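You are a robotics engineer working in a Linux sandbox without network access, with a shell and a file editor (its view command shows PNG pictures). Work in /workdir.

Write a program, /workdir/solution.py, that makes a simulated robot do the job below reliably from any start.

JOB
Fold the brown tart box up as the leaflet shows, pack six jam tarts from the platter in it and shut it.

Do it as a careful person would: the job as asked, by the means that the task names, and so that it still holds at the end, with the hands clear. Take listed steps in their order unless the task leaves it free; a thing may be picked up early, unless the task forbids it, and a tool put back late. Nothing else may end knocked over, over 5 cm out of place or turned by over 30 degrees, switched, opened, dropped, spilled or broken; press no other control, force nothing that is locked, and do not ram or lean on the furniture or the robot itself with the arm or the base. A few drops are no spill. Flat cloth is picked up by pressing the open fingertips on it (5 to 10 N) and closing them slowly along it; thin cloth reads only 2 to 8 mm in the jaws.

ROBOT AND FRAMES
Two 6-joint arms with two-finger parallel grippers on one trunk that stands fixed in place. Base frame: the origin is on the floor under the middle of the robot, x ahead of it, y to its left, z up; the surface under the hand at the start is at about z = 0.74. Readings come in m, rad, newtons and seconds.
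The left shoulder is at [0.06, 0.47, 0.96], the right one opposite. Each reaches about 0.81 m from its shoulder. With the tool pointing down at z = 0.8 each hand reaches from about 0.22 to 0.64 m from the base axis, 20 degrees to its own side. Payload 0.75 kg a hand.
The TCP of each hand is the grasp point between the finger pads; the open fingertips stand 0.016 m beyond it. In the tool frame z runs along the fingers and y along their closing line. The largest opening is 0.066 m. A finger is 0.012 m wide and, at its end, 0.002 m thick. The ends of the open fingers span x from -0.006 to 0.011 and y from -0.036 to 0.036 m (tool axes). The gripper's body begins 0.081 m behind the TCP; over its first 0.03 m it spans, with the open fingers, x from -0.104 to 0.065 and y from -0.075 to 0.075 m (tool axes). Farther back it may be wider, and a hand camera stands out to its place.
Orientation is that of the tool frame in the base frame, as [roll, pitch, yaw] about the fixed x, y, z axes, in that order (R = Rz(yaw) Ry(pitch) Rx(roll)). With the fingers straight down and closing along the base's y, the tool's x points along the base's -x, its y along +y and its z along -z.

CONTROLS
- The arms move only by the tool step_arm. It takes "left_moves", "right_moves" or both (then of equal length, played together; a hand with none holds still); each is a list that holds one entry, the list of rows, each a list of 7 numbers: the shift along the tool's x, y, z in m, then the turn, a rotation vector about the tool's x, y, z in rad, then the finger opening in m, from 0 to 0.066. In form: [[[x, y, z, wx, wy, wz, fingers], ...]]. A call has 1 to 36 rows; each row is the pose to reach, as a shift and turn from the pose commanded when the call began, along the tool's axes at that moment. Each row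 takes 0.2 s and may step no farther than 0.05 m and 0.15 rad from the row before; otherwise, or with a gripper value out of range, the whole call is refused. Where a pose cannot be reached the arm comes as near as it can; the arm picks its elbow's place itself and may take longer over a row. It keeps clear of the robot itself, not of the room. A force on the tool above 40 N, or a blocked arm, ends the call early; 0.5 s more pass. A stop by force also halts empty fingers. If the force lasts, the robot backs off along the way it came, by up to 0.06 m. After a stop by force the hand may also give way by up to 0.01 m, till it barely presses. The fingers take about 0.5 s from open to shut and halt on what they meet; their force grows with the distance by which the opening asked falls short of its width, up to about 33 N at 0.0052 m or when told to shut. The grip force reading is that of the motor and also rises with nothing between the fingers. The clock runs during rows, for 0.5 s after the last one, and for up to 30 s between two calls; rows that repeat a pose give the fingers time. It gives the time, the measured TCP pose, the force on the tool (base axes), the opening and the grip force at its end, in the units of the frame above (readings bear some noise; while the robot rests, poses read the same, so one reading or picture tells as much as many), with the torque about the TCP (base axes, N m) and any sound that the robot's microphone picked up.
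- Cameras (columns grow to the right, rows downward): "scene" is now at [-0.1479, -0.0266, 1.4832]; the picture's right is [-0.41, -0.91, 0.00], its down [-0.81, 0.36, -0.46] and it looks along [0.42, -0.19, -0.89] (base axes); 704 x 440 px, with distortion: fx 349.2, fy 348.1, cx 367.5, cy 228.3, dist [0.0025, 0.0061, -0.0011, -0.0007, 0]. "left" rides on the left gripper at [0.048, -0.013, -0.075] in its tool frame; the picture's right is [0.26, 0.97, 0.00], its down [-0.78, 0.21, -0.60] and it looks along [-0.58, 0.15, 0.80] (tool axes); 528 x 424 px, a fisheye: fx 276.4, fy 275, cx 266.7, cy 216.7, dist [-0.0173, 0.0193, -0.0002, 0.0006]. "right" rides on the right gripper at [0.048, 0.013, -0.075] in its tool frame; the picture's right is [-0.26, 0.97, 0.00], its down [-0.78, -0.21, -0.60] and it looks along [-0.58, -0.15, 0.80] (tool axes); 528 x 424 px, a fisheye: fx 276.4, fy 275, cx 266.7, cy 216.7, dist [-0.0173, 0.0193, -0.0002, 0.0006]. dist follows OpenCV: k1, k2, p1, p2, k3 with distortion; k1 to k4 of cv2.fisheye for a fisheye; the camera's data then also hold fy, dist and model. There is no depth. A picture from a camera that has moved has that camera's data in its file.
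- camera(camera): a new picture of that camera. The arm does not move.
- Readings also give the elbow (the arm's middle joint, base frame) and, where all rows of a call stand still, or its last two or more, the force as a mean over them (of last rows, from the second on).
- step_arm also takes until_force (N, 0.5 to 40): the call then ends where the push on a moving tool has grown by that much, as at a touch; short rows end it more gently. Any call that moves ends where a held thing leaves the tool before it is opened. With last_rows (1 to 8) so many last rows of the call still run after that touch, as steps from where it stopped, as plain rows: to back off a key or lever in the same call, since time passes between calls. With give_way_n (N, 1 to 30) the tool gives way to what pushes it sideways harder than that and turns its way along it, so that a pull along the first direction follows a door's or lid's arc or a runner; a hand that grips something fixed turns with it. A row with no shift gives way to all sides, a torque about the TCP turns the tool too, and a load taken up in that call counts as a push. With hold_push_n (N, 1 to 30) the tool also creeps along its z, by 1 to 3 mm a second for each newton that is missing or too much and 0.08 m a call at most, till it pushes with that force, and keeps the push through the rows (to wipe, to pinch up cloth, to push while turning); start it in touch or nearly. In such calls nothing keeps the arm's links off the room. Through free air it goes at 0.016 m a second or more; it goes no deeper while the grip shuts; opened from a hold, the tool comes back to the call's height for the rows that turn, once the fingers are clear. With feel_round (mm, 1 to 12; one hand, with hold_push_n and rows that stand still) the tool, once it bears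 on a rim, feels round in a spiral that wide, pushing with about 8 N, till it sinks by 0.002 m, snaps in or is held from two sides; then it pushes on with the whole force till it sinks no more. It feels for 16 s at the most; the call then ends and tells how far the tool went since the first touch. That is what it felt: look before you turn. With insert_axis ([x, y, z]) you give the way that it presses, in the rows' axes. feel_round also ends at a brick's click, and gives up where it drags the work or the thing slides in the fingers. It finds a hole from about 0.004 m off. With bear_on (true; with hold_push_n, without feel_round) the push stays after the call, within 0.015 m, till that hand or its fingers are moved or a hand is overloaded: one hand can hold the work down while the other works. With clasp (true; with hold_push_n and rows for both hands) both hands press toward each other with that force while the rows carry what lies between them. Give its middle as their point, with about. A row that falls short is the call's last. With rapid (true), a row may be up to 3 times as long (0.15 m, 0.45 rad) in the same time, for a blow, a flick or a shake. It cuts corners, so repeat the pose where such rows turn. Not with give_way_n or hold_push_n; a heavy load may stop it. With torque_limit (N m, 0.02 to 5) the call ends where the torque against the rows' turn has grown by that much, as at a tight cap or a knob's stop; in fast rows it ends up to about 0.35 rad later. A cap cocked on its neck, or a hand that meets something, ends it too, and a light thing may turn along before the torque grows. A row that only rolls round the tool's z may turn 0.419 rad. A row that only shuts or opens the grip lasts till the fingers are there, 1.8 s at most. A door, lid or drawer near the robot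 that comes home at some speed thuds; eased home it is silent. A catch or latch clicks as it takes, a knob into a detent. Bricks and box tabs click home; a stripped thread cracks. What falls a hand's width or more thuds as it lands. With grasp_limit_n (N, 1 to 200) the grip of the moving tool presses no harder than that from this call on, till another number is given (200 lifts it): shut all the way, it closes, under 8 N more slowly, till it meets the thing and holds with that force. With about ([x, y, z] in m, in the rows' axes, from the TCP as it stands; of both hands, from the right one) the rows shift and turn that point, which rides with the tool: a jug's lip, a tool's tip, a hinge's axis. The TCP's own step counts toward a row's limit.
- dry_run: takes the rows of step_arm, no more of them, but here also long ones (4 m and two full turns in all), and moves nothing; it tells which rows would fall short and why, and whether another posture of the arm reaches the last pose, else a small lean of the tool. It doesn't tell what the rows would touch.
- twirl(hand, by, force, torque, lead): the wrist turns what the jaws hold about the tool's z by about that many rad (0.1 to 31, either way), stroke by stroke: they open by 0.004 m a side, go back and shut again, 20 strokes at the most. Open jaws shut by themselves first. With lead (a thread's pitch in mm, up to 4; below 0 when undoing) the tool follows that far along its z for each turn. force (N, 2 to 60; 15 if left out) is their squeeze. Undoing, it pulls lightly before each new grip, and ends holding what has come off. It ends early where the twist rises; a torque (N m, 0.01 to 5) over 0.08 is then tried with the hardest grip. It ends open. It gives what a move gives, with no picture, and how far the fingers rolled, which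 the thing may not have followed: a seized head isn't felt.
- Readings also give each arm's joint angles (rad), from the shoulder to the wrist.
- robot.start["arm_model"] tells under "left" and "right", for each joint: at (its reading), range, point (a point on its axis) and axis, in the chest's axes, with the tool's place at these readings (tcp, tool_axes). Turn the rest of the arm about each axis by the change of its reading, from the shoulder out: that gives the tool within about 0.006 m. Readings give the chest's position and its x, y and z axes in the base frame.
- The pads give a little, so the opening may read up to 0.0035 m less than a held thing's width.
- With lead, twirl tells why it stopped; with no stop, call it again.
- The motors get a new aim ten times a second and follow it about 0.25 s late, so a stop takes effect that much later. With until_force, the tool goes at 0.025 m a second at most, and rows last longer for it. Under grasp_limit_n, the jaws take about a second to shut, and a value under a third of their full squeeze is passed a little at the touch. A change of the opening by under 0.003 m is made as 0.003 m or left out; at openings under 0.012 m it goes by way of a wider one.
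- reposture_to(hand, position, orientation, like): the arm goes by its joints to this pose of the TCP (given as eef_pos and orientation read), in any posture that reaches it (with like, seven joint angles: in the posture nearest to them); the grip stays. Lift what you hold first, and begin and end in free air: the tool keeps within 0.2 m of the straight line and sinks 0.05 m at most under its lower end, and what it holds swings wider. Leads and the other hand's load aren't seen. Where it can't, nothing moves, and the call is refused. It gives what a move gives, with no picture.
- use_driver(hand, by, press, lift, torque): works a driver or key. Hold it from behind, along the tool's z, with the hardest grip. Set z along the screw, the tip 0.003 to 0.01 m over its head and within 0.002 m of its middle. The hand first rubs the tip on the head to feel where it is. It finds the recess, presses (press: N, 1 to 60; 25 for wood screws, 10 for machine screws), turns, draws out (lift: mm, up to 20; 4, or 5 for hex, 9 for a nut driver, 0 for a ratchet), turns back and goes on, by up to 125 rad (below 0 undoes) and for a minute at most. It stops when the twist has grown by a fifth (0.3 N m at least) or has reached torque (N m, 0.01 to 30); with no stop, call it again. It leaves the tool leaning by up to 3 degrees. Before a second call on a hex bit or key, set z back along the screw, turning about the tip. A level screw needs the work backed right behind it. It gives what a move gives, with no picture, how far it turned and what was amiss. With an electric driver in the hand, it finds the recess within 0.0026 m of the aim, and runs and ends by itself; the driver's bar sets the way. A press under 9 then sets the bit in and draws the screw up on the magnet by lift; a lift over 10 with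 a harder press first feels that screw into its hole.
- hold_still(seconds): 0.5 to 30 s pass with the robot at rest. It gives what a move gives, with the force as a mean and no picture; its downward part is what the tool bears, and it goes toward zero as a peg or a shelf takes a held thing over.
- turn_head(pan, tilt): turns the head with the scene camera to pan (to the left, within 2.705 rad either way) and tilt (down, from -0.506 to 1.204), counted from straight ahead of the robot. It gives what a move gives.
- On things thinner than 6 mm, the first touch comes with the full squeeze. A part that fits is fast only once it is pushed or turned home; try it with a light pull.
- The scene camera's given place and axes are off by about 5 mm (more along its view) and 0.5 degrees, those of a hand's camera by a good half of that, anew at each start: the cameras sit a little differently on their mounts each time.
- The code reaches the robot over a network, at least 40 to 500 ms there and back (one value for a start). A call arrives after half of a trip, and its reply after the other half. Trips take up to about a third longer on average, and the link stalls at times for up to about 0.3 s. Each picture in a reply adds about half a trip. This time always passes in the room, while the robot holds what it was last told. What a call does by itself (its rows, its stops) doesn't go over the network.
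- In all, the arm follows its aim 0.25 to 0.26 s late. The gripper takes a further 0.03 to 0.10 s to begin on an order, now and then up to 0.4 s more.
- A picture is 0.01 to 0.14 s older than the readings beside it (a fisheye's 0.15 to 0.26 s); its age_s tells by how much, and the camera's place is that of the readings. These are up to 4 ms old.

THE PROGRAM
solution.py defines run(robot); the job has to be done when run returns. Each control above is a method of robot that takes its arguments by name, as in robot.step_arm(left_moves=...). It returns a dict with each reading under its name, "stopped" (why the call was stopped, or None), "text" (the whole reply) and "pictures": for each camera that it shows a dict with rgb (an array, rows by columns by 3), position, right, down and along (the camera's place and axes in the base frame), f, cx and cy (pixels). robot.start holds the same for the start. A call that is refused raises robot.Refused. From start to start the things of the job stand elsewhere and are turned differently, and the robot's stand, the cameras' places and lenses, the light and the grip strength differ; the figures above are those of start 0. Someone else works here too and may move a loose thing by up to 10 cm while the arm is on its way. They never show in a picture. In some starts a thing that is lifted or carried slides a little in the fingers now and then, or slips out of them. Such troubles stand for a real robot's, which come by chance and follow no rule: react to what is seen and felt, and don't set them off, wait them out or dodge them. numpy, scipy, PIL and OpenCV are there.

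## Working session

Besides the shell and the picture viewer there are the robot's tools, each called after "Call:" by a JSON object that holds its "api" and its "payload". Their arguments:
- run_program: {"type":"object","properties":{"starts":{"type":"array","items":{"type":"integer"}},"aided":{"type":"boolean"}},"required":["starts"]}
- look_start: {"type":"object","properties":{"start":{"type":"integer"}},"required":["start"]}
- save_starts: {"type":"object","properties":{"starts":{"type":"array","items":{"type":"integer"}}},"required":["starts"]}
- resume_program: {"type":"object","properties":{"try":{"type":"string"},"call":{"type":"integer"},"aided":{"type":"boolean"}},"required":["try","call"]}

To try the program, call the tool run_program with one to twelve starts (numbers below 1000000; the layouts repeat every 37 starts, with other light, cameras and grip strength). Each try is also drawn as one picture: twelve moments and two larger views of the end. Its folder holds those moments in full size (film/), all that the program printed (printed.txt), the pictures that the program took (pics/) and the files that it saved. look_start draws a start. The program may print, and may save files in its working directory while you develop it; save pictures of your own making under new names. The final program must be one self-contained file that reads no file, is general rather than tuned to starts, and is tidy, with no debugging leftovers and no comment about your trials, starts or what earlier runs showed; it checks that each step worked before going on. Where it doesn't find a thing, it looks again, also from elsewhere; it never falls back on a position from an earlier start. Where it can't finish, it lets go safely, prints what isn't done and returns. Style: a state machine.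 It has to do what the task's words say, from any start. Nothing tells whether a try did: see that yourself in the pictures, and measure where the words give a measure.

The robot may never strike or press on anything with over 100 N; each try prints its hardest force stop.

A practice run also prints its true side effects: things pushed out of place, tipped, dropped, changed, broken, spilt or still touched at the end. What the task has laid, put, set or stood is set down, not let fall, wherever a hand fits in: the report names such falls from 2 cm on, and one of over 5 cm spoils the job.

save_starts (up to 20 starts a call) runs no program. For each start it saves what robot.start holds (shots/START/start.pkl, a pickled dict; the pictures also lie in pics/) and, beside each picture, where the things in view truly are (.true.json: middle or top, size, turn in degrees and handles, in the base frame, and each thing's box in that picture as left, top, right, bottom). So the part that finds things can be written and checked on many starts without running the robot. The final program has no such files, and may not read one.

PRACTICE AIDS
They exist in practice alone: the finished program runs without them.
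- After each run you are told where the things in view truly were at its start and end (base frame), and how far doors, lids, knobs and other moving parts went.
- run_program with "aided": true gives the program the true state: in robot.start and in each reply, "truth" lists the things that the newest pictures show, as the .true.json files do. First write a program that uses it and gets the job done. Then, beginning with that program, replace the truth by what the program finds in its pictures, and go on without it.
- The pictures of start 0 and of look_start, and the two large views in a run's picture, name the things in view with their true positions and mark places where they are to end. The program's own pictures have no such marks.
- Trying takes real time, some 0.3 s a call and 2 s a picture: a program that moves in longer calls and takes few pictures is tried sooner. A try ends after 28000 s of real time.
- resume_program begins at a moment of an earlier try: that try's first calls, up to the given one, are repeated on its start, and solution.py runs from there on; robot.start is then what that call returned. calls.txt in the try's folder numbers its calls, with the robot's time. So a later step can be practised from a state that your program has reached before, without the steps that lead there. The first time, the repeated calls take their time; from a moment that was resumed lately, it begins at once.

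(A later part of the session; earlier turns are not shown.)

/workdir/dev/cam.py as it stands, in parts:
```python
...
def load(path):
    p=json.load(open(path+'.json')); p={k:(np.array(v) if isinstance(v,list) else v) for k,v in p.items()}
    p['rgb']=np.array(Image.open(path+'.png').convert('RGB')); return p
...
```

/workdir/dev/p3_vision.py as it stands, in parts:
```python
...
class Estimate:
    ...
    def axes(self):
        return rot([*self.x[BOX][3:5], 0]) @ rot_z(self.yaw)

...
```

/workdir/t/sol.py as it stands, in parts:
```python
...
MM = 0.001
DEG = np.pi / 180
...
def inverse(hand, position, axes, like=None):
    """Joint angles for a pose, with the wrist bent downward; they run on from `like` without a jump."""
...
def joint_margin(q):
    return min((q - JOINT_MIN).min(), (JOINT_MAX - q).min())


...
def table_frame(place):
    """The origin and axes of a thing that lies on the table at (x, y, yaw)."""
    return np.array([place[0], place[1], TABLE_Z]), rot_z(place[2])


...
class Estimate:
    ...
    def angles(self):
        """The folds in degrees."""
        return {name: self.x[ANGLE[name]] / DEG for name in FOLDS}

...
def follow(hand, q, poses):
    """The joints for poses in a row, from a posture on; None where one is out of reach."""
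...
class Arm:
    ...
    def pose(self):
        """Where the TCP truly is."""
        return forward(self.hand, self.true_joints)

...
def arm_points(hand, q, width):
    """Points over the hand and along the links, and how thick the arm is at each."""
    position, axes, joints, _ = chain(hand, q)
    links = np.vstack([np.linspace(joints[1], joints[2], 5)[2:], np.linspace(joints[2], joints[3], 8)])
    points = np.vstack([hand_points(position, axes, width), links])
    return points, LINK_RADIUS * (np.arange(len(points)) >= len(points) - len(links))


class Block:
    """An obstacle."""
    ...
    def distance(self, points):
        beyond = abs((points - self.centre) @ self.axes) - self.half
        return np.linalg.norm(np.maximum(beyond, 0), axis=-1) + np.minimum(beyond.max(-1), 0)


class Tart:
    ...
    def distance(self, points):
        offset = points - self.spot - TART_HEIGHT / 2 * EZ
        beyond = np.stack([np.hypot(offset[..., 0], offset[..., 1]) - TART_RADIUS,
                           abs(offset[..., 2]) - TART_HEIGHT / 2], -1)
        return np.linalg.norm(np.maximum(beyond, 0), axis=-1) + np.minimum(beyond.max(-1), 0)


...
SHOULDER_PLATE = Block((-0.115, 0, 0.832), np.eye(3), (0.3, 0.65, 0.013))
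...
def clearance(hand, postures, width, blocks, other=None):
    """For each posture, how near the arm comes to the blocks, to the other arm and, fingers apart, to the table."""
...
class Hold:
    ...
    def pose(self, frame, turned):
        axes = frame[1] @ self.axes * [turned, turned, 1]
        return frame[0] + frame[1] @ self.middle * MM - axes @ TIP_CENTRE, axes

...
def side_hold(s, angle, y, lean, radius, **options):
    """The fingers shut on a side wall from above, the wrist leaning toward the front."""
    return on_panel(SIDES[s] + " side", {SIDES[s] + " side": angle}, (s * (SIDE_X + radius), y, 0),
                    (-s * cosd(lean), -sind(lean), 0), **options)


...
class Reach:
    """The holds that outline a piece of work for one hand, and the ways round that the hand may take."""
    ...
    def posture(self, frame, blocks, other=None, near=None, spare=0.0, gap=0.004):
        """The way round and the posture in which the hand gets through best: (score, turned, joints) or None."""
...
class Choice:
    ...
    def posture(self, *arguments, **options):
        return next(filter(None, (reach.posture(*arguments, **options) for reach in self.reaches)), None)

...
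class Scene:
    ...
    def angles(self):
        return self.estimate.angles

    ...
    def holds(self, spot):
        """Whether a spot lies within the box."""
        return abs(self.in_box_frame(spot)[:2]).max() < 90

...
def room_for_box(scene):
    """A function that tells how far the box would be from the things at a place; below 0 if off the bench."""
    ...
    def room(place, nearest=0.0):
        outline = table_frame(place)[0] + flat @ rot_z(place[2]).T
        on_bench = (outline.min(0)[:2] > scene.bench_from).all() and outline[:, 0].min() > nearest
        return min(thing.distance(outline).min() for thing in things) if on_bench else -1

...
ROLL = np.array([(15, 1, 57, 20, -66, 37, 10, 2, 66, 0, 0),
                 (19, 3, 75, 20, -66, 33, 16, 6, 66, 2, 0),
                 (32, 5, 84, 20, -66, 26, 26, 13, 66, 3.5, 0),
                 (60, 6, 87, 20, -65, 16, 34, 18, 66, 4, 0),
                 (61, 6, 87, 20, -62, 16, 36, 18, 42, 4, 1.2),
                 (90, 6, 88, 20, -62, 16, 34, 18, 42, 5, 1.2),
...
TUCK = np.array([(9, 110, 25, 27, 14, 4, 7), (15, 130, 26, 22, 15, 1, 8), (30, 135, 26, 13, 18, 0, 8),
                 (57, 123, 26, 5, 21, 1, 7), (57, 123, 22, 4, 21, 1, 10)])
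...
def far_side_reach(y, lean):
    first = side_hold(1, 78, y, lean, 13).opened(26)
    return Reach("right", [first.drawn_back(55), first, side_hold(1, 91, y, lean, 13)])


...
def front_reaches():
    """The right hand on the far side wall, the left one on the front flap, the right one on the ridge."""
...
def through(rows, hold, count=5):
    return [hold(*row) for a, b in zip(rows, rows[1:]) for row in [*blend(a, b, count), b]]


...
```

```bash
cd /workdir; cat src/j_placing.py
```

```text
# ---------------------------------------------------------------- putting the box where the hands reach it

def apart(a, b):
    """How far two places of the box are from each other, a turn counted at the distance of its corners."""
    return np.linalg.norm((np.asarray(a) - b) * [1, 1, 0.2], axis=-1)


def gap_to(thing, frame, angles):
    return thing.distance(box_points(panel_poses(frame, angles))).min() if thing else np.inf


def room_for_box(scene):
    """A function that tells how far the box would be from the things at a place; below 0 if off the bench."""
    flat, things = box_points(panel_poses(BASE, scene.angles)) - BASE[0], scene.things

    def room(place, nearest=0.0):
        outline = table_frame(place)[0] + flat @ rot_z(place[2]).T
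        on_bench = (outline.min(0)[:2] > scene.bench_from).all() and outline[:, 0].min() > nearest
        return min(thing.distance(outline).min() for thing in things) if on_bench else -1

    return room


def suits(scene, reaches, spare=0.0):
    """Whether some work can be done where the box stands."""
    return all(reach.posture(scene.frame, scene.obstacles, spare=spare) for reach in reaches)


def standing_sides(scene):
    return [s for s in SIDES if scene.angles[SIDES[s] + " side"] > 55]


class Stage:
    """Pieces of work that share a place of the box, and the place where the arms do them best, if there is one."""

    def __init__(self, reaches, place=None, leeway=1.0, lid_rises=False):
        self.reaches, self.leeway = reaches, leeway
        self.nearest = (SHOULDER_PLATE.centre + SHOULDER_PLATE.half)[0] * lid_rises
        self.place = place and np.array([place[0], place[1], place[2] * DEG])

    def choose(self, scene, reaches, thorough=False):
        """The nearest place to the best one that the box can be brought to and that suits some work."""
        start, room, obstacles, reaches = scene.estimate.place, room_for_box(scene), scene.obstacles, list(reaches)
        best = start.copy() if self.place is None else self.place.copy()
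        on_the_way = min(room(start), 0.008) - 0.002
        for spare, grid in ((0.012, 0.015), (0.004, 0.015), (0.002, 0.006))[:2 + thorough]:
            turns = np.arange(-0.72, 0.72, 6 * grid) if standing_sides(scene) else [start[2] - best[2]]
            shifts = np.arange(-0.15, 0.151, grid), np.arange(-0.15, 0.151, 0.015)
            places = best + list(itertools.product(*shifts, turns))
            places = places[np.argsort(apart(places, best))]
            for place in places[apart(places, best) < apart(places[0], best) + 0.15]:
                if room(place, self.nearest) < 0.003 + 1.25 * spare:
                    continue
                failed = next((r for r in reaches if not r.posture(table_frame(place), obstacles, spare=spare)), None)
                if failed:
                    reaches.sort(key=lambda reach: reach is not failed)
                elif all(room(start + (place - start) * t) > on_the_way for t in (0.2, 0.4, 0.6, 0.8)):
                    return place
        return None

    def take_up(self, scene, whole):
        """Brings the box to the best place for the whole stage, pushing things a little aside if it has to."""
        target = self.choose(scene, whole)
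        best = scene.frame if self.place is None else table_frame(self.place)
        for name in PUSHES:
            if target is None and name not in scene.pushed and gap_to(getattr(scene, name), best, scene.angles) < 0.06:
                push_aside(scene, name)
                target = self.choose(scene, whole)
        scene.stage, scene.cramped = self, target is None
        if target is not None and (apart(scene.estimate.place, target) > self.leeway or not suits(scene, whole, 0.004)):
            move_box(scene, target)

    def make_room(self, scene, *needed):
        """Sees to it that the box stands where the next piece of work can be done, and if it can be the rest."""
        whole, needed = self.reaches + list(needed), needed or self.reaches
        if scene.stage is not self:
            self.take_up(scene, whole)
        for attempt in range(3):
            gap = min(gap_to(thing, scene.frame, scene.angles) for thing in scene.things)
            if suits(scene, needed) and (attempt or gap > 0.009):
                return
            target = None if scene.cramped else self.choose(scene, whole)
            scene.cramped = target is None
            target = self.choose(scene, needed, thorough=True) if scene.cramped else target
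            if target is None or apart(target, scene.estimate.place) < 0.005 and suits(scene, needed):
                break
            move_box(scene, target)
        if not suits(scene, needed):
            raise Trouble("there is no room to work on the box")


def sliding(hold, start, target):
    """The holds that take the box from one place to another."""
    shift = np.r_[target[:2] - start[:2], 0] @ rot_z(start[2]) / MM
    turn = wrap(target[2] - start[2]) / DEG
    count = int(max(np.linalg.norm(shift) / 15, abs(turn) / 3.5)) + 2
    return [hold.swung(np.zeros(3), EZ, turn * t).moved(shift * t) for t in np.linspace(0, 1, count)]


def sliding_reach(scene, holds, start, target):
    """The reach of the first of some holds by which the right hand can slide the box, or None."""
    reaches = [Reach("right", [first.drawn_back(60), first, last, last.drawn_back(60)])
               for first, *_, last in (sliding(hold, start, target) for hold in holds)]
    return next((reach for spare in (0.01, 0.002) for reach in reaches
                 if reach.posture(table_frame(start), scene.obstacles, spare=spare)), None)


def wall_holds(scene):
    return [side_hold(s, min(scene.angles[SIDES[s] + " side"] + bent, 92), y, lean, 20).opened(26 + bent)
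            for bent in (0, 10, 20) for s in standing_sides(scene)
            for y, lean in ((-10, 0), (-30, -18), (10, 18), (-35, -35), (45, 0))]


FLOOR_HOLDS = [Hold((0, y, 3.5), -EZ, closing, 60) for y in (0, -50) for closing in (EX, EY)]


def slide_box(scene, target, by_wall):
    """Slides the box with the right hand: by a side wall, or under the fingertips, which can't turn it."""
    start = scene.estimate.place
    target = target if by_wall else np.r_[target[:2], start[2]]
    reach = sliding_reach(scene, wall_holds(scene) if by_wall else FLOOR_HOLDS, start, target)
    if reach is None:
        raise Trouble("the box can't be reached to move it")
    work, hold = Work(scene, reach), reach.holds[1]
    work.approach(reach.holds[0])
    start, cargo = scene.estimate.place, [scene.in_box_frame(spot) * MM for spot in scene.tarts if scene.holds(spot)]
    scene.tarts = [spot for spot in scene.tarts if not scene.holds(spot)]
    if by_wall:
        way = sliding(hold.but(width=3, grip=0), start, target)
        work.arrive(hold)
        work.take_card(way[0])
        scene.estimate.put_box(target, 6 * MM)
        work.carry(way)
        work.let_go(hold.width, 60)
    else:
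        way = sliding(hold, start, np.r_[target[:2], start[2]])
        push = 7 * unit(way[-1].middle - way[0].middle) - 23 * EZ
        work.arrive(hold.drawn_back(5))
        scene.estimate.put_box(target, 10 * MM)
        work.do([hold.but(push=12 * -EZ)] + [hold.but(push=push) for hold in way[:1] + way + way[-1:]], rest=0)
        work.lift_off(100)
    scene.look("right")
    scene.tarts += [scene.frame[0] + scene.frame[1] @ spot for spot in cargo]


def move_box(scene, target):
    """Brings the box to a place; where a side wall can't be held all the way, it is turned nearer to the robot."""
    scene.park("left")
    start, walls, room = scene.estimate.place, wall_holds(scene), room_for_box(scene)
    if sliding_reach(scene, walls, start, target):
        return slide_box(scene, target, by_wall=True)
    if walls and abs(wrap(target[2] - start[2])) > 3 * DEG:
        for shift in itertools.product(-np.arange(0, 0.13, 0.02), (0, 0.02, -0.02), [0]):
            spot, turned = start + shift, np.r_[(start + shift)[:2], target[2]]
            if min(room(spot), room(turned)) > min(room(start), 0.008) - 0.002 \
                    and sliding_reach(scene, walls, spot, turned):
                if np.any(shift):
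                    slide_box(scene, spot, by_wall=False)
                slide_box(scene, turned, by_wall=True)
                break
    if apart(np.r_[target[:2], scene.estimate.place[2]], scene.estimate.place) > 0.003:
        slide_box(scene, target, by_wall=False)


def platter_pushes(platter):
    """The way to push the platter, and holds for shut fingers on its edge, in line with its middle."""
    edge = platter.centre - BASE[0] - min(platter.half[:2] / (abs(platter.axes[1, :2]) + 1e-6)) * EY
    away = unit((platter.centre - shoulder("right")) * (1, 1, 0))
    return EY, [Hold(edge / MM + (0, -4, 5), sind(lean) * away - cosd(lean) * EZ, EY, 0) for lean in (10, 20, 30)]


def leaflet_pushes(leaflet):
    """The way to push the leaflet, and holds for shut fingers low on its face."""
    face, back = leaflet.centre - BASE[0] + leaflet.axes @ (-0.049, 0, -0.07), unit(leaflet.axes[:, 0] * (1, 1, 0))
    return back, [Hold(face / MM, sind(lean) * back - cosd(lean) * EZ, cross(EZ, back), 0) for lean in (48, 40, 32)]


PUSHES = {"leaflet": leaflet_pushes, "platter": platter_pushes}
ASIDE = 40      # how far a thing is pushed to make room, which leaves it about in its place


def push_aside(scene, name):
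    """Pushes the platter or the leaflet half of the way, sees how far it has gone, and pushes it the rest."""
    def stroke(depth):
        return [touch.moved(shift * way + rise * EZ) for shift, rise in ((-22, 70), (-22, 0), (depth, 0),
                                                                          (depth - 12, 0), (depth - 22, 70))]

    scene.park(*HANDS)
    scene.see_things(scene.rig.picture("scene"))
    start, (way, touches) = getattr(scene, name).centre, PUSHES[name](getattr(scene, name))
    blocks = [block for block in box_blocks(scene.estimate.poses()) if block.centre[2] > TABLE_Z + 4 * MM]
    blocks += [SHOULDER_PLATE] + [scene.leaflet] * bool(name == "platter" and scene.leaflet)
    scene.pushed.add(name)
    for touch in touches:
        reach = Reach("right", stroke(ASIDE + 10))
        if reach.posture(BASE, blocks, spare=0.003):
            break
    else:
        return
    depth = gone = 0
    for total in (ASIDE / 2, ASIDE):
        depth += total - gone
        above, before, *push, lifted = stroke(depth)
        work = Work(scene, reach, BASE, blocks)
        work.approach(above, look=False)
        work.arrive(before)
        getattr(scene, name).centre = start + total * MM * way
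        work.do(push, step=0.006)
        work.do([lifted])
        scene.park("right")
        scene.see_things(scene.rig.picture("scene"))
        gone = np.clip(np.linalg.norm(getattr(scene, name).centre - start) / MM, total - 14, ASIDE)
    scene.look(spread=10 * MM)


# ---------------------------------------------------------------- learning the arms' errors

# Views of the box: the hand camera's place, what it looks at, and its turn.
VIEWS = {"right": (((-100, 80, 200), (0, 60, 0), 35), ((80, 0, 170), (0, 40, 0), -35),
                   ((-50, -250, 200), (0, -200, 0), 75), ((0, -190, 130), (0, -90, 0), 0)),
         "left": (((0, 280, 240), (0, 80, 0), 0), ((-60, 220, 200), (0, 100, 0), 40),
                  ((-70, 270, 170), (0, 100, 0), -30), ((-110, 210, 130), (-20, 110, 0), 90))}


def view_hold(hand, eye, target, turn):
    """The hold from which a hand's camera has a target just beyond the fingertips."""
    sight = tool_axes(np.array([-0.2, 0.15 * SIDE[hand], 0.9]), EY)
    axes = tool_axes(np.subtract(target, eye), rot_z(turn * DEG) @ EY) @ sight.T
    return Hold(eye + axes @ (-44, 13 * SIDE[hand], 91), axes[:, 2], axes[:, 1], 66)


def calibrate(scene, hand, views):
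    """Looks at the box from several postures, which tells how the arm and its camera are off."""
    used = 0
    for view in views:
        reach = Reach(hand, [view_hold(hand, *view)], ways=(1,))
        if not reach.posture(scene.frame, scene.obstacles, gap=0.025):
            continue
        Work(scene, reach).approach(reach.holds[0], look=False)
        pictures = [scene.rig.picture("scene"), scene.rig.picture(hand)]
        scene.estimate.fit_fingers(pictures[1], scene.rig.arms[hand].width)
        fit = Fit(scene.estimate, pictures)
        if fit.agreement()[1] > 0.7:
            used += 1
        else:
            fit.undo()
            scene.look()
    return used
```

```bash
cd /workdir/t; cat > nr.py <<'E'
from common import *
import sol
f=sorted(glob.glob('/workdir/runs/%s/ck/%04d_*.pkl'%(sys.argv[1],int(sys.argv[2]))))[-1]
n,job=pickle.load(open(f,'rb'));sc=job.scene
print(f,sc.estimate.place/[MM,MM,DEG],{k:round(v) for k,v in sc.angles.items()},sc.stage,sc.cramped,sc.pushed,np.array(sc.bench_from)*1000)
print('platter',sc.platter.centre*1000,np.arctan2(sc.platter.axes[1,0],sc.platter.axes[0,0])/DEG,'leaflet',sc.leaflet.centre*1000,np.arctan2(sc.leaflet.axes[1,0],sc.leaflet.axes[0,0])/DEG)
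R=eval(sys.argv[3]);room=room_for_box(sc);S=eval(sys.argv[4])
print('here',[[bool(r.posture(sc.frame,sc.obstacles,spare=s,gap=g)) for s,g in((0.004,.004),(0,.004),(0,-1))] for r in R],room(sc.estimate.place))
for yaw in eval(sys.argv[5]):
    print('yaw',yaw)
    for y in eval(sys.argv[7]):
        row=[]
        for x in eval(sys.argv[6]):
            p=np.array([x*MM,y*MM,yaw*DEG]);rm=room(p,S.nearest)
            row.append('%4d'%(max(rm*1000,-99))+''.join('+' if r.posture(table_frame(p),sc.obstacles,spare=.002) else 'o' if r.posture(table_frame(p),sc.obstacles,spare=.002,gap=-1) else '-' for r in R))
        print(y,*row)
E
time python nr.py 151_start33 503 "front_reaches()" FRONT "(-4,-9,-14,-19)" "range(365,430,10)" "range(-160,-230,-10)"
```

```text
/workdir/runs/151_start33/ck/0503_957.4_close_front.pkl [ 398.4 -187.2   -8.3] {'front': 15, 'top': 2, 'inner': 57, 'back': 26, 'lid': -1, 'flap': 0, 'far side': 71, 'far front ear': 61, 'far back ear': 86, 'far wing': 0, 'near side': 70, 'near front ear': 63, 'near back ear': 86, 'near wing': 0} FRONT True {'platter', 'leaflet'} [  54.7 -720. ]
platter [390. 144. 740.] 45.0 leaflet [ 603.9 -399.7  867.3] -7.549999999999998
here [[False, False, True], [False, True, True], [True, True, True]] 0.025038872173425056
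yaw -4
-160    5o-+    5o-+    6o-+    5o-+    5o-+    0o--   -9o--
-170   13o-+   13o-+   13o-+   12o-+    8o-+   -1o--  -10o--
-180   23o-+   22o-+   22o-+   16o-+    6o-+   -2o-+  -11o+-
-190   33o-+   32o-+   24o-+   15o-+    5o-+   -3o++  -13o++
-200   42o-+   32o-+   23o-+   13oo+    4o++   -4o-+  -14o-+
-210   40o-+   31oo+   22oo+   12o-+    3o-+   -6o-+  -15o-+
-220   39o-+   30o-+   20o-+   11o-+    1o-+   -7o-+  -16o-+
yaw -9
-160    9+-+    7o-+    6o-+    8o-+    4o+-    4o+-    5o+-
-170   18+-+   15o-+   13o-+   15o-+   10o++    9o+-    4o+-
-180   27+-+   24o-+   23o-+   23oo+   20o++   12o++    2o+-
-190   37+-+   34o-+   33oo+   29oo+   20o++   11o++    1o++
-200   46o-+   44oo+   38oo+   28oo+   19o++    9o++    0o++
-210   55oo+   46oo+   36oo+   27oo+   17o-+    8o-+    0o-+
-220   54oo+   44oo+   35o-+   26o-+   16o-+    7o-+   -2o-+
yaw -14
-160  -99+-+  -99+-+    8o-+    5o++    4o+-    4oo-    4oo-
-170  -99+o+  -99+o+   15o++   12o++   10o++    9o+-    7oo-
-180  -99+o+  -99+o+   24o++   21o++   20o++   16o++   12o+-
-190  -99+o+  -99oo+   33o++   31o++   28o++   19o++    9o++
-200  -99+o+  -99oo+   43o++   35o++   25o++   16o++    7o++
-210  -99+o+  -99oo+   41o++   32o++   23o++   14o-+    5o-+
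-220  -99+o+  -99oo+   39o++   30o-+   21o-+   12o-+    2o-+
yaw -19
-160  -99+-+  -99+-+  -99+++  -99oo+    4oo-    3oo-    2oo-
-170  -99+-+  -99+++  -99o++  -99o++    8o++    5oo-    6oo-
-180  -99+o+  -99+++  -99o++  -99o++   17o++   13o++    8o+-
-190  -99+o+  -99+++  -99o++  -99o++   23o++   14o++    5o++
-200  -99+o+  -99+++  -99o++  -99o++   19o++   11o++    3o++
-210  -99+o+  -99+++  -99o++  -99o++   17o++    8o++    0o-+
-220  -99+o+  -99+++  -99o++  -99o++   14o-+    4o-+   -1o-+
real	0m4.809s
user	0m4.921s
sys	0m0.047s
```

```bash
cd /workdir/t; time python nr.py 151_start33 503 "[front_reaches()[1]]+[far_side_reach(*a) for a in ((-35,-18),(-25,-8),(-10,-10),(10,-10),(-10,0),(25,-18))]" FRONT "(-4,-9,-14)" "range(375,430,10)" "range(-170,-220,-10)"; cat > hh.py <<'E'
from common import *
import sol
for place in ((.41,-.19,-10),(.39,-.18,-14),(.425,-.19,-8),(.405,-.19,-4)):
    fr=table_frame((place[0],place[1],place[2]*DEG));L=front_reaches()[1];b=L.posture(fr,[SHOULDER_PLATE])
    if not b: print(place,'no left');continue
    H=[L.holds[0],L.holds[1]]+through(ROLL,roll_hold,3)+through(TUCK,tuck_hold,3)
    path=follow('left',b[2],[h.pose(fr,b[1]) for h in H])
    out=[]
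    for a in ((-35,-18),(-45,-25),(-25,-8),(-10,-10),(10,-10),(-10,0),(25,-18),(10,-18)):
        R=far_side_reach(*a)
        for w in (1,-1):
            br=Reach('right',R.holds,(w,)).posture(fr,[SHOULDER_PLATE])
            if not br: continue
            c=[]
            for ang,sl in ((75,slice(0,17)),(91,slice(17,None))):
                q=inverse('right',*side_hold(1,ang,*a,13).pose(fr,w),br[2])
                c.append(clearance('left',path[sl],[h.width*MM for h in H[sl]],[Block((5,5,5),np.eye(3),(1,1,1))],arm_points('right',q,.003)).min()*1000)
            out.append('%s w%d s%.2f: %.0f %.0f'%(a,w,br[0],*c))
    print(place,b[1]);print('\n'.join(out))
E
python hh.py
```

```text
/workdir/runs/151_start33/ck/0503_957.4_close_front.pkl [ 398.4 -187.2   -8.3] {'front': 15, 'top': 2, 'inner': 57, 'back': 26, 'lid': -1, 'flap': 0, 'far side': 71, 'far front ear': 61, 'far back ear': 86, 'far wing': 0, 'near side': 70, 'near front ear': 63, 'near back ear': 86, 'near wing': 0} FRONT True {'platter', 'leaflet'} [  54.7 -720. ]
platter [390. 144. 740.] 45.0 leaflet [ 603.9 -399.7  867.3] -7.549999999999998
here [[False, True, True], [False, False, True], [False, False, True], [False, False, True], [False, False, True], [False, False, True], [False, False, True]] 0.025038872173425056
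yaw -4
-170   13-oooooo   13-oooooo   12-oooooo    8-oooooo   -1-oooooo  -10-oooooo
-180   22-oooooo   22-oooooo   16-oooooo    6-oooooo   -2-oooooo  -11+oooooo
-190   32-oooooo   24-oooooo   15-oooooo    5-oooooo   -3+oooooo  -13+oooooo
-200   32-oooooo   23-oooooo   13ooooooo    4+oooooo   -4-oooooo  -14-oooooo
-210   31ooooooo   22ooooooo   12-oooooo    3-oooooo   -6-oooooo  -15-oooooo
yaw -9
-170   15-oooooo   13-oooooo   15-oooooo   10+oooooo    9+oooooo    4+oooooo
-180   24-oooooo   23-oooooo   23ooooooo   20+oooooo   12+oooooo    2+oooooo
-190   34-oooooo   33ooooooo   29ooooooo   20+oooooo   11+oooooo    1+oooooo
-200   44ooooooo   38ooooooo   28ooooooo   19+oooooo    9+oooooo    0+oooooo
-210   46ooooooo   36ooooooo   27ooooooo   17-oooooo    8-oooooo    0-oooooo
yaw -14
-170  -99ooooooo   15+oooooo   12+oooooo   10+oooooo    9+oooooo    7ooooooo
-180  -99ooooooo   24+oooooo   21+oooooo   20+oooooo   16+oooooo   12+oooooo
-190  -99ooooooo   33+oooooo   31+oooooo   28+oooooo   19+oooooo    9+oooooo
-200  -99ooooooo   43+oooooo   35+oooooo   25+oooooo   16+oooooo    7+oooooo
-210  -99ooooooo   41+oooooo   32+oooooo   23+oooooo   14-oooooo    5-oooooo
(0.41, -0.19, -10) 1
(-35, -18) w1 s0.61: 56 71
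(-35, -18) w-1 s0.61: 56 71
(-45, -25) w1 s0.59: 56 71
(-45, -25) w-1 s0.58: 56 71
(-25, -8) w1 s0.62: 56 71
(-25, -8) w-1 s0.62: 56 71
(-10, -10) w1 s0.62: 56 71
(-10, -10) w-1 s0.62: 56 71
(10, -10) w1 s0.62: 56 71
(10, -10) w-1 s0.62: 56 71
(-10, 0) w1 s0.62: 56 71
(-10, 0) w-1 s0.64: 56 71
(25, -18) w1 s0.61: 56 71
(25, -18) w-1 s0.61: 56 71
(10, -18) w1 s0.61: 56 71
(10, -18) w-1 s0.61: 56 71
(0.39, -0.18, -14) 1
(-35, -18) w1 s0.60: 56 71
(-35, -18) w-1 s0.60: 56 71
(-45, -25) w1 s0.58: 56 71
(-45, -25) w-1 s0.58: 56 71
(-25, -8) w1 s0.62: 56 71
(-25, -8) w-1 s0.62: 56 71
(-10, -10) w1 s0.62: 56 71
(-10, -10) w-1 s0.62: 56 71
(10, -10) w1 s0.62: 56 71
(10, -10) w-1 s0.62: 56 71
(-10, 0) w1 s0.64: 56 71
(-10, 0) w-1 s0.64: 56 71
(25, -18) w1 s0.60: 56 71
(25, -18) w-1 s0.60: 56 71
(10, -18) w1 s0.60: 56 71
(10, -18) w-1 s0.60: 56 71
(0.425, -0.19, -8) 1
(-35, -18) w1 s0.61: 56 71
(-35, -18) w-1 s0.61: 56 71
(-45, -25) w1 s0.59: 56 71
(-45, -25) w-1 s0.59: 56 71
(-25, -8) w1 s0.63: 56 71
(-25, -8) w-1 s0.63: 56 71
(-10, -10) w1 s0.62: 56 71
(-10, -10) w-1 s0.62: 56 71
(10, -10) w1 s0.57: 56 71
(10, -10) w-1 s0.59: 56 71
(-10, 0) w1 s0.55: 56 71
(-10, 0) w-1 s0.57: 56 71
(25, -18) w1 s0.58: 56 71
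(25, -18) w-1 s0.60: 56 71
(10, -18) w1 s0.61: 56 71
(10, -18) w-1 s0.61: 56 71
(0.405, -0.19, -4) 1
(-35, -18) w1 s0.61: 56 71
(-35, -18) w-1 s0.61: 56 71
(-45, -25) w1 s0.59: 56 71
(-45, -25) w-1 s0.59: 56 71
(-25, -8) w1 s0.63: 56 71
(-25, -8) w-1 s0.63: 56 71
(-10, -10) w1 s0.62: 56 71
(-10, -10) w-1 s0.62: 56 71
(10, -10) w1 s0.62: 56 71
(10, -10) w-1 s0.62: 56 71
(-10, 0) w1 s0.60: 56 71
(-10, 0) w-1 s0.62: 56 71
(25, -18) w1 s0.61: 56 71
(25, -18) w-1 s0.61: 56 71
(10, -18) w1 s0.61: 56 71
(10, -18) w-1 s0.61: 56 71
real	0m4.263s
user	0m4.419s
sys	0m0.012s
```

```bash
cd /workdir/t; grep -n "LEAFLET\|def leaflet_axes" -A1 ../src/d_things.py | head -30; cat > nr2.py <<'E'
from common import *
import sol
f=sorted(glob.glob('/workdir/runs/151_start33/ck/0503_*.pkl'))[-1]
n,job=pickle.load(open(f,'rb'));sc=job.scene
L=sc.leaflet;print(L.centre*1000,L.half*1000,(L.axes*100).round())
for sy in (1,-1):
  for sz in (-1,1): print('corner',(L.centre+L.axes@(L.half*[-1,sy,sz]))*1000)
fr=table_frame((.405,-.19,-10*DEG))
for a in ((-35,-18),(-10,0),(25,-18),(25,0),(45,10),(60,0)):
    R=far_side_reach(*a)
    for w in (1,-1):
        o=[]
        for h in R.holds:
            q=inverse('right',*h.pose(fr,w));P,t=arm_points('right',q,h.width*MM);d=L.distance(P)-t;k=d.argmin()
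            o.append('%.0f@%s m%.2f'%(d[k]*1000,(P[k]*1000).round(),joint_margin(q)))
        print(a,w,o)
E
python nr2.py
```

```text
6:LEAFLET_SIZE, LEAFLET_LEAN = (0.42, 0.297), 18 * DEG
7-
--
58:def leaflet_axes(yaw):
59-    """Toward its back, along its foot and up its face."""
60:    return rot_z(yaw) @ rot_y(LEAFLET_LEAN)
61-
--
68:    (width, height), t = LEAFLET_SIZE, np.linspace(0.05, 0.95, 10)
69-
[ 603.9 -399.7  867.3] [ 50.  215.  153.5] [[ 94.  13.  31.]
 [-12.  99.  -4.]
 [-31.   0.  95.]]
corner [ 538.  -174.   736.8]
corner [ 632.  -186.5 1028.8]
corner [ 481.5 -600.3  736.8]
corner [ 575.6 -612.8 1028.8]
(-35, -18) 1 ['-23@[ 596. -281.  883.] m0.54', '-29@[ 589. -263.  832.] m0.45', '-5@[ 558. -305.  836.] m0.57']
(-35, -18) -1 ['-23@[ 596. -282.  883.] m0.55', '-29@[ 588. -264.  831.] m0.45', '-5@[ 558. -306.  836.] m0.57']
(-10, 0) 1 ['-26@[ 609. -211.  882.] m0.35', '-31@[ 593. -233.  829.] m0.30', '-5@[ 576. -205.  848.] m0.44']
(-10, 0) -1 ['-26@[ 608. -212.  882.] m0.37', '-31@[ 593. -234.  829.] m0.32', '-5@[ 575. -206.  848.] m0.46']
(25, -18) 1 ['-26@[ 607. -222.  883.] m0.44', '-32@[ 593. -226.  824.] m0.35', '-7@[ 569. -245.  836.] m0.48']
(25, -18) -1 ['-26@[ 606. -223.  883.] m0.46', '-32@[ 593. -227.  824.] m0.36', '-7@[ 569. -247.  836.] m0.49']
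(25, 0) 1 ['-26@[ 606. -224.  882.] m0.24', '-31@[ 595. -222.  829.] m0.21', '-5@[ 578. -194.  848.] m0.37']
(25, 0) -1 ['-26@[ 606. -226.  882.] m0.27', '-31@[ 595. -224.  829.] m0.23', '-5@[ 577. -196.  848.] m0.39']
(45, 10) 1 ['-6@[ 601. -189.  883.] m-0.10', '-4@[ 602. -187.  831.] m-0.14', '-3@[ 580. -183.  851.] m0.20']
(45, 10) -1 ['-4@[ 605. -187.  883.] m-0.10', '-5@[ 602. -188.  832.] m-0.02', '-4@[ 579. -184.  851.] m0.23']
(60, 0) 1 ['-6@[ 617. -191.  905.] m0.05', '-6@[ 606. -189.  851.] m0.07', '-4@[ 579. -184.  848.] m0.28']
(60, 0) -1 ['-7@[ 617. -192.  905.] m0.11', '-7@[ 606. -190.  851.] m0.11', '-6@[ 579. -185.  848.] m0.30']
```

```bash
cd /workdir/t; sed -n 30,80p mock.py; python - <<'E'
import pickle,glob
L=pickle.load(open('layouts.pkl','rb'))
for i in (33,0,12,30,13,19): print(i,L[i])
E
grep -h -A14 "push_aside leaflet" ../runs/151_start33/log.txt | sed -E 's/ +/ /g' | cut -c1-150; grep -l "push_aside leaflet" ../runs/1[45]*/log.txt
```

```text
                last=row;qq=inverse(h,p0+r0@row[:3],r0@rot(row[3:6]),q)
                if abs(qq-q).max()>.9: print('   big joint step',h,(qq-q).round(2),names[-6:-2])
                if np.linalg.norm(forward(h,qq)[0]-p0-r0@row[:3])>.001 or joint_margin(qq)<0: print('   unreachable',h,names[-6:-2])
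                q=qq
            s.cmd[h]=s.rig.arms[h].command.copy()
            if abs(q-s.cmd[h]).max()>.02: print('   branch differs',h,q,s.cmd[h],names[-6:-2])
            s.w[h]=max(rows[-1,6],.0095 if h=='left' and ('roll_front_wall' in names or 'latch_front_wall' in names) else held)
            if 'pinch_up' in names and o.get('grasp_limit_n',200)<50: s.w[h]=min(.066,rows[-1,6]+.009)
        s.clock+=.2*len(rows)+.8;s.calls+=1
        return s.reply(text)
    def reposture_to(s,hand,like,**k):
        s.cmd[hand]=np.delete(like,2);s.clock+=3;return s.reply()
    def turn_head(s,**k): s.clock+=1.5;return s.reply()
def mock(i,verbose=False):
    l=L[i];robot=Fake();job=Job(robot);scene=job.scene;robot.rig=scene.rig
    def see(self,picture=None):
        centre,yaw=l["platter"];self.platter=self.platter or Block((*centre,TABLE_Z),rot_z(yaw),(*PLATTER_HALF,PLATTER_HEIGHT))
        if not self.tarts: self.tarts=[t.copy() for t in l['tarts'][:6]]
        foot,yaw=l['leaflet'];axes,(width,height)=leaflet_axes(yaw),LEAFLET_SIZE
        self.leaflet=self.leaflet or Block((*foot,TABLE_Z)+axes@(0.045,0,height/2),axes,(0.05,width/2+0.005,height/2+0.005))
    def look(self,hand=None,spread=0): robot.pics+=1+bool(hand);robot.clock+=2
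    Scene.see_things=see;Scene.look=look;Rig.picture=lambda s,c:None
    sol.find_blank=lambda p:(1,np.array(l['box'][0]),l['box'][1])
    class F:
        def __init__(s,*a): robot.pics+=2;robot.clock+=2
        def agreement(s): return [1,1]
    sol.Fit=F;Estimate.fit_fingers=lambda *a:2
    sol.spot_tart=lambda scene,hand,spot:spot.copy()
    sol.find_all_tarts=lambda scene:scene.park(*HANDS);sol.lid_stands_open=lambda scene:False
    odrag=getattr(sol,'odrag',sol.move_box);sol.odrag=odrag;log=[]
    def drag(scene,target):
        log.append('%s(%.0f,%.0f,%.0f)'%(job.state.__name__[:6],target[0]*1e3,target[1]*1e3,target[2]/DEG));odrag(scene,target)
    sol.move_box=drag
    opush=getattr(sol,'opush',sol.push_aside);sol.opush=opush
    def push(scene,name):
        c=getattr(scene,name).centre.copy();opush(scene,name);d=getattr(scene,name).centre-c;log.append('PUSH%s%s'%(name[0],(d*1000).round()[:2]))
        if name=='platter': scene.tarts=[t+d for t in scene.tarts]
    sol.push_aside=push
    oinit=getattr(sol,'oinit',Work.__init__);sol.oinit=oinit
    def init(self,*a):
        oinit(self,*a)
        if self.posture[4]<0: log.append('[neg %s]'%traceback.extract_stack()[-2].name)
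    Work.__init__=init
    t0=time.process_time()
    while job.state:
        st=job.state;t=time.process_time();c=robot.clock
        try: job.runs[st]+=1;job.state=st(scene)
        except Trouble as e:
            print(i,'FAIL',st.__name__,e,[f.name for f in traceback.extract_tb(e.__traceback__)][1:],' '.join(log),flush=True);return
        if verbose: print('  ',st.__name__,'%.0f s robot, %.1f s cpu'%(robot.clock-c,time.process_time()-t))
        if job.runs[st]>40: print(i,'LOOP',st.__name__);return
33 {'box': ([0.311, -0.258], -0.3665191429188092), 'platter': (array([0.394, 0.12 ]), np.float64(0.6806784082777885)), 'tarts': [array([0.30258929, 0.16166014, 0.75      ]), array([0.37140406, 0.2145435 , 0.75      ]), array([0.36227182, 0.08975455, 0.75      ]), array([0.48379398, 0.07705797, 0.75      ]), array([0.41695787, 0.02710241, 0.75      ]), array([0.4271289 , 0.14893076, 0.75      ])], 'leaflet': (array([ 0.492, -0.386]), np.float64(-0.09861110273767959))}
0 {'box': ([0.305, -0.299], 0.0), 'platter': (array([0.438, 0.092]), np.float64(-0.9424777960769379)), 'tarts': [array([0.53369409, 0.10928634, 0.75      ]), array([0.34069633, 0.07753629, 0.75      ]), array([0.4899648 , 0.18060399, 0.75      ]), array([0.38733556, 0.00400026, 0.75      ]), array([0.41201888, 0.12878946, 0.75      ]), array([0.46541811, 0.05874999, 0.75      ])], 'leaflet': (array([ 0.52 , -0.364]), np.float64(0.024434609527920623))}
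12 {'box': ([0.381, -0.302], -0.5934119456780721), 'platter': (array([0.37 , 0.148]), np.float64(-0.47123889803846897)), 'tarts': [array([0.37513738, 0.24755628, 0.75      ]), array([0.29583906, 0.09140106, 0.75      ]), array([0.33216581, 0.16523355, 0.75      ]), array([0.44940513, 0.20438715, 0.75      ]), array([0.36640281, 0.0494932 , 0.75      ]), array([0.41085556, 0.12852027, 0.75      ])], 'leaflet': (array([ 0.579, -0.323]), np.float64(-0.001745329251994325))}
30 {'box': ([0.443, -0.324], -0.05235987755982989), 'platter': (array([0.394, 0.064]), np.float64(-1.3089969389957472)), 'tarts': [array([0.29826849, 0.08509987, 0.75      ]), array([0.31793293, 0.00100124, 0.75      ]), array([0.38074648, 0.1078854 , 0.75      ]), array([0.40769987, 0.02518166, 0.75      ]), array([0.48755416, 0.04847308, 0.75      ]), array([0.47045959, 0.12944424, 0.75      ])], 'leaflet': (array([ 0.623, -0.423]), np.float64(0.08377580409572782))}
13 {'box': ([0.477, -0.269], 0.3141592653589793), 'platter': (array([0.402, 0.12 ]), np.float64(-0.4188790204786391)), 'tarts': [array([0.3254505 , 0.05936295, 0.75      ]), array([0.36075227, 0.13853467, 0.75      ]), array([0.40146169, 0.22153792, 0.75      ]), array([0.40336729, 0.02049179, 0.75      ]), array([0.44227811, 0.10615847, 0.75      ]), array([0.47564895, 0.18277122, 0.75      ])], 'leaflet': (array([ 0.738, -0.259]), np.float64(-0.10908307824964557))}
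19 {'box': ([0.352, -0.292], -0.06981317007977318), 'platter': (array([0.374, 0.088]), np.float64(-1.413716694115407)), 'tarts': [array([0.28269477, 0.11432738, 0.75      ]), array([0.29088712, 0.03176677, 0.75      ]), array([0.36491477, 0.12870068, 0.75      ]), array([0.38191091, 0.04277442, 0.75      ]), array([0.45755724, 0.14301678, 0.75      ]), array([0.4672062 , 0.05678088, 0.75      ])], 'leaflet': (array([ 0.648, -0.283]), np.float64(0.09861110273767962))}
 93 175.8 > push_aside leaflet
 97 198.8 do r push_aside 1767 miss [-0.9 3.1 -2.9] w 0.0/0 sq 25 F [-1. 1. 1.]
 102 206.7 do r push_aside 1769 miss [ 0.7 -0.1 2.3] w 0.0/0 sq 25 F [ 3. 1. -1.]
 103 208.3 do r push_aside 1770 miss [-0. -0.3 0.5] w 0.0/0 sq 25 F [-1. 0. -2.]
 107 219.0 do r push_aside 1767 miss [-0.5 1.3 -1.9] w 0.0/0 sq 23 F [1. 0. 1.]
 112 228.0 do r push_aside 1769 miss [-0.5 0.2 -0.3] w 0.0/0 sq 23 F [ 4. 2. -2.]
 113 229.8 do r push_aside 1770 miss [-2.4 2.2 -1.9] w 0.0/0 sq 24 F [ 0. -0. -2.]
 116 233.4 fit s [76.] at [ 280.4 -246.5 -21.1] err [-4.6 -3.5 -1.1] fs72/72 fbe8/6
 116 233.4 fit s [76.] at [ 280.5 -246.5 -21.1] err [-4.5 -3.5 -1.1] fs72/72 fbe8/6 ns-3
 116 233.4 > push_aside platter
 119 247.3 do r push_aside 1767 miss [-3.4 0.3 -0.9] w 0.0/0 sq 26 F [ 0. -1. 1.]
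 122 252.8 do r push_aside 1769 miss [1.2 0.8 1.5] w 0.0/0 sq 26 F [ 4. 6. -3.]
 123 254.4 do r push_aside 1770 miss [-1.3 -1.8 -1.7] w 0.0/0 sq 26 F [ 2. 3. -2.]
 127 266.3 do r push_aside 1767 miss [-4. 2.5 -0. ] w 0.0/0 sq 24 F [0. 1. 1.]
 130 272.8 do r push_aside 1769 miss [0.4 0.7 0.7] w 0.0/0 sq 24 F [ 4. 6. -2.]
../runs/145_start0/log.txt
../runs/145_start33/log.txt
../runs/147_start33/log.txt
../runs/151_start33/log.txt
```

View /workdir/runs/151_start33/film.png

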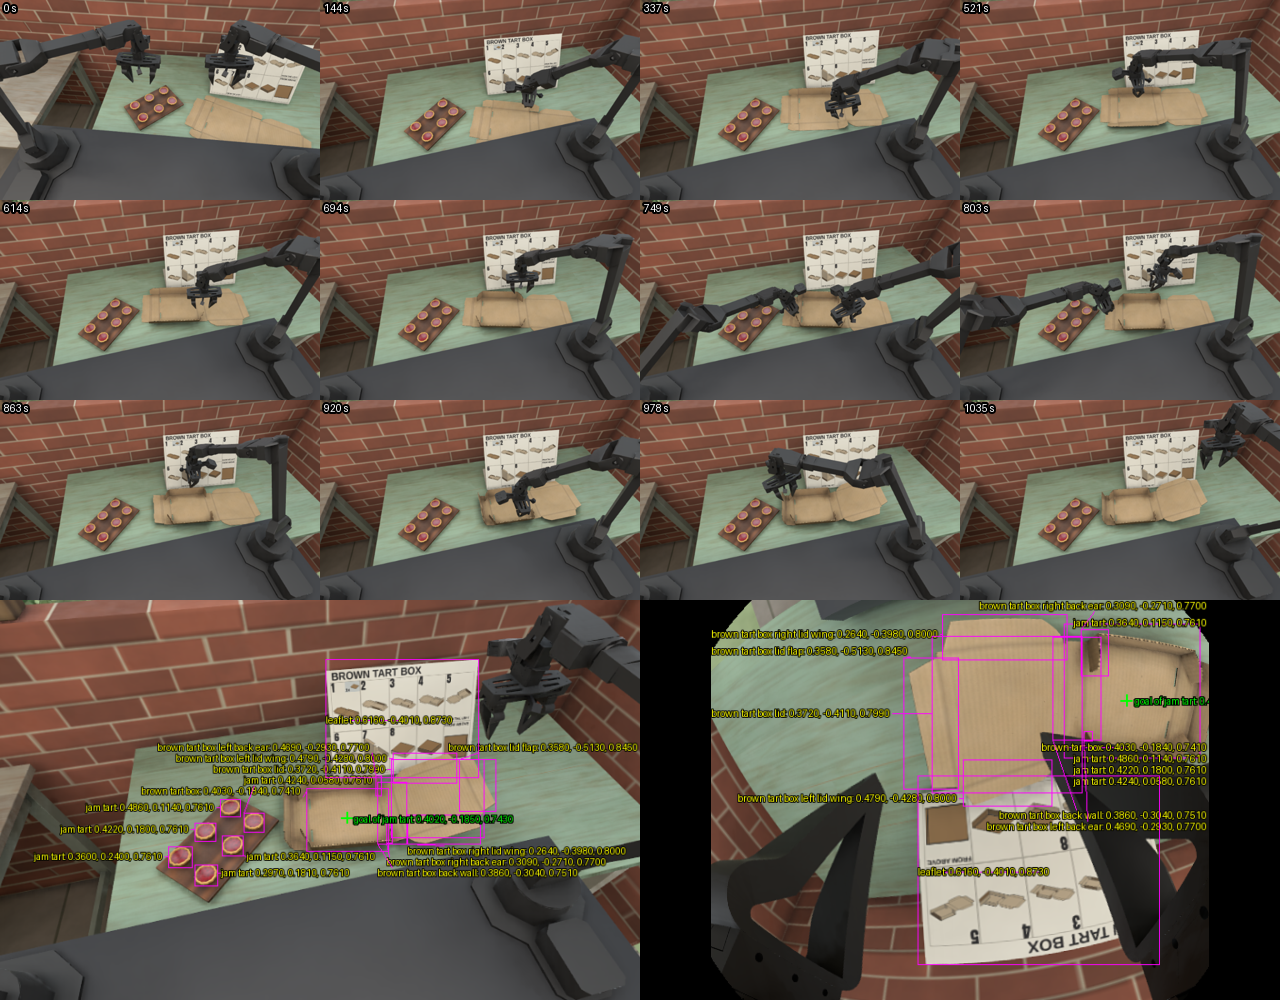

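```bash
cd /workdir/t; time python nr.py 151_start2 490 "[brace_reach(),held_reach(wing_twist(-1)(sc.angles))]+LID_REACHES[1:]" LID "(5,0,-5,-10)" "range(375,430,10)" "range(-135,-185,-10)"; grep -h "move_box\|make_room" ../runs/151_start2/log.txt
```

```text
/workdir/runs/151_start2/ck/0490_790.6_fold_lid.pkl [ 392.4 -157.     0.5] {'front': 89, 'top': 84, 'inner': 94, 'back': 20, 'lid': -2, 'flap': -2, 'far side': 89, 'far front ear': 89, 'far back ear': 84, 'far wing': 53, 'near side': 89, 'near front ear': 89, 'near back ear': 92, 'near wing': 0} LID False set() [ 195.8 -720. ]
platter [426. 148. 740.] -75.0 leaflet [ 737.7 -362.4  867.3] -17.349999999999998
here [[True, True, True], [False, False, True], [True, True, True], [True, True, True], [True, True, True], [True, True, True], [True, True, True], [True, True, True]] 0.0874954724123201
yaw 5
-135   69+o++o+++   69+o++o+++   70+o++o+++   71+o++o+++   72+o++-+++   73+o+o-+++
-145   79+o++++++   79+o++o+++   80+o++o+++   81+o++o+++   82+o++-+++   79+o+o-+++
-155   89+o++++++   89+o++o+++   90+o++o+++   91+o++-+++   85+o++-+++   76+o+o-+++
-165   99+o++++++   99+o++o+++  100+o++o+++   91+o++-+++   82+o++-+++   73+o+o-+++
-175  109+o++++++  107+o++o+++   98+o++-+++   89+o++-+++   79+o+o-+++   70+o+o-+++
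yaw 0
-135   64+o++++++   65+o++++++   64+o++++++   64+o++++++   64+o++o+++   64+o++o+++
-145   74+o++++++   75+o++++++   74+o++++++   74+o++++++   74+o++++++   74+o++o+++
-155   84+o++++++   84+o++++++   84+o++++++   84+o++++++   84+o++++++   84+o++o+++
-165   94+o++++++   94+o++++++   94+o++++++   94+o++++++   94+o++++++   94+o++o+++
-175  104+o++++++  104+o++++++  104+o++++++  104+o++++++  100+o++++++   91+o++o+++
yaw -5
-135   59+o++++o+   57+o++++o+   57+o++++o+   55+o++++++   56+o++++++   58+o++++++
-145   69+o++++o+   67+o++++o+   66+o++++o+   65+o++++++   66+o++++++   68+o++++++
-155   79+o++++o+   77+o++++o+   76+o++++o+   75+o++++++   76+o++++++   78+o++++++
-165   88+o++++o+   87+o++++o+   86+o++++o+   85+o++++++   86+o++++++   87+o++++++
-175   98+o++++o+   97+o++++o+   96+o++++o+   95+o++++++   96+o++++++   97+o++++++
yaw -10
-135   51+o++++oo   50+o++++oo   48+o++++o+   49+o++++o+   51+o++++o+   54+o++++o+
-145   61+o++++oo   59+o++++oo   58+o++++o+   59+o++++o+   61+o++++o+   63+o++++o+
-155   71+o++++oo   69+o++++oo   68+o++++o+   69+o++++o+   70+o++++o+   73+o++++o+
-165   81+o++++oo   79+o++++oo   78+o++++o+   78+o++++o+   80+o++++o+   83+o++++o+
-175   91+o++++oo   89+o++++oo   88+o++++o+   88+o++++o+   90+o++++o+   92+o++++o+
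  17   21.3  > move_box [ 404.8 -248.5   41.7]
 105  147.4  > move_box [ 425.  -210.  -104.7]
 327  499.0  > move_box [ 425.  -275.   -52.4]
 353  541.4  > move_box [ 410.  -190.  -174.5]
 456  729.9  > move_box [ 390. -155.   -0.]
real	0m7.782s
user	0m7.903s
sys	0m0.036s
```

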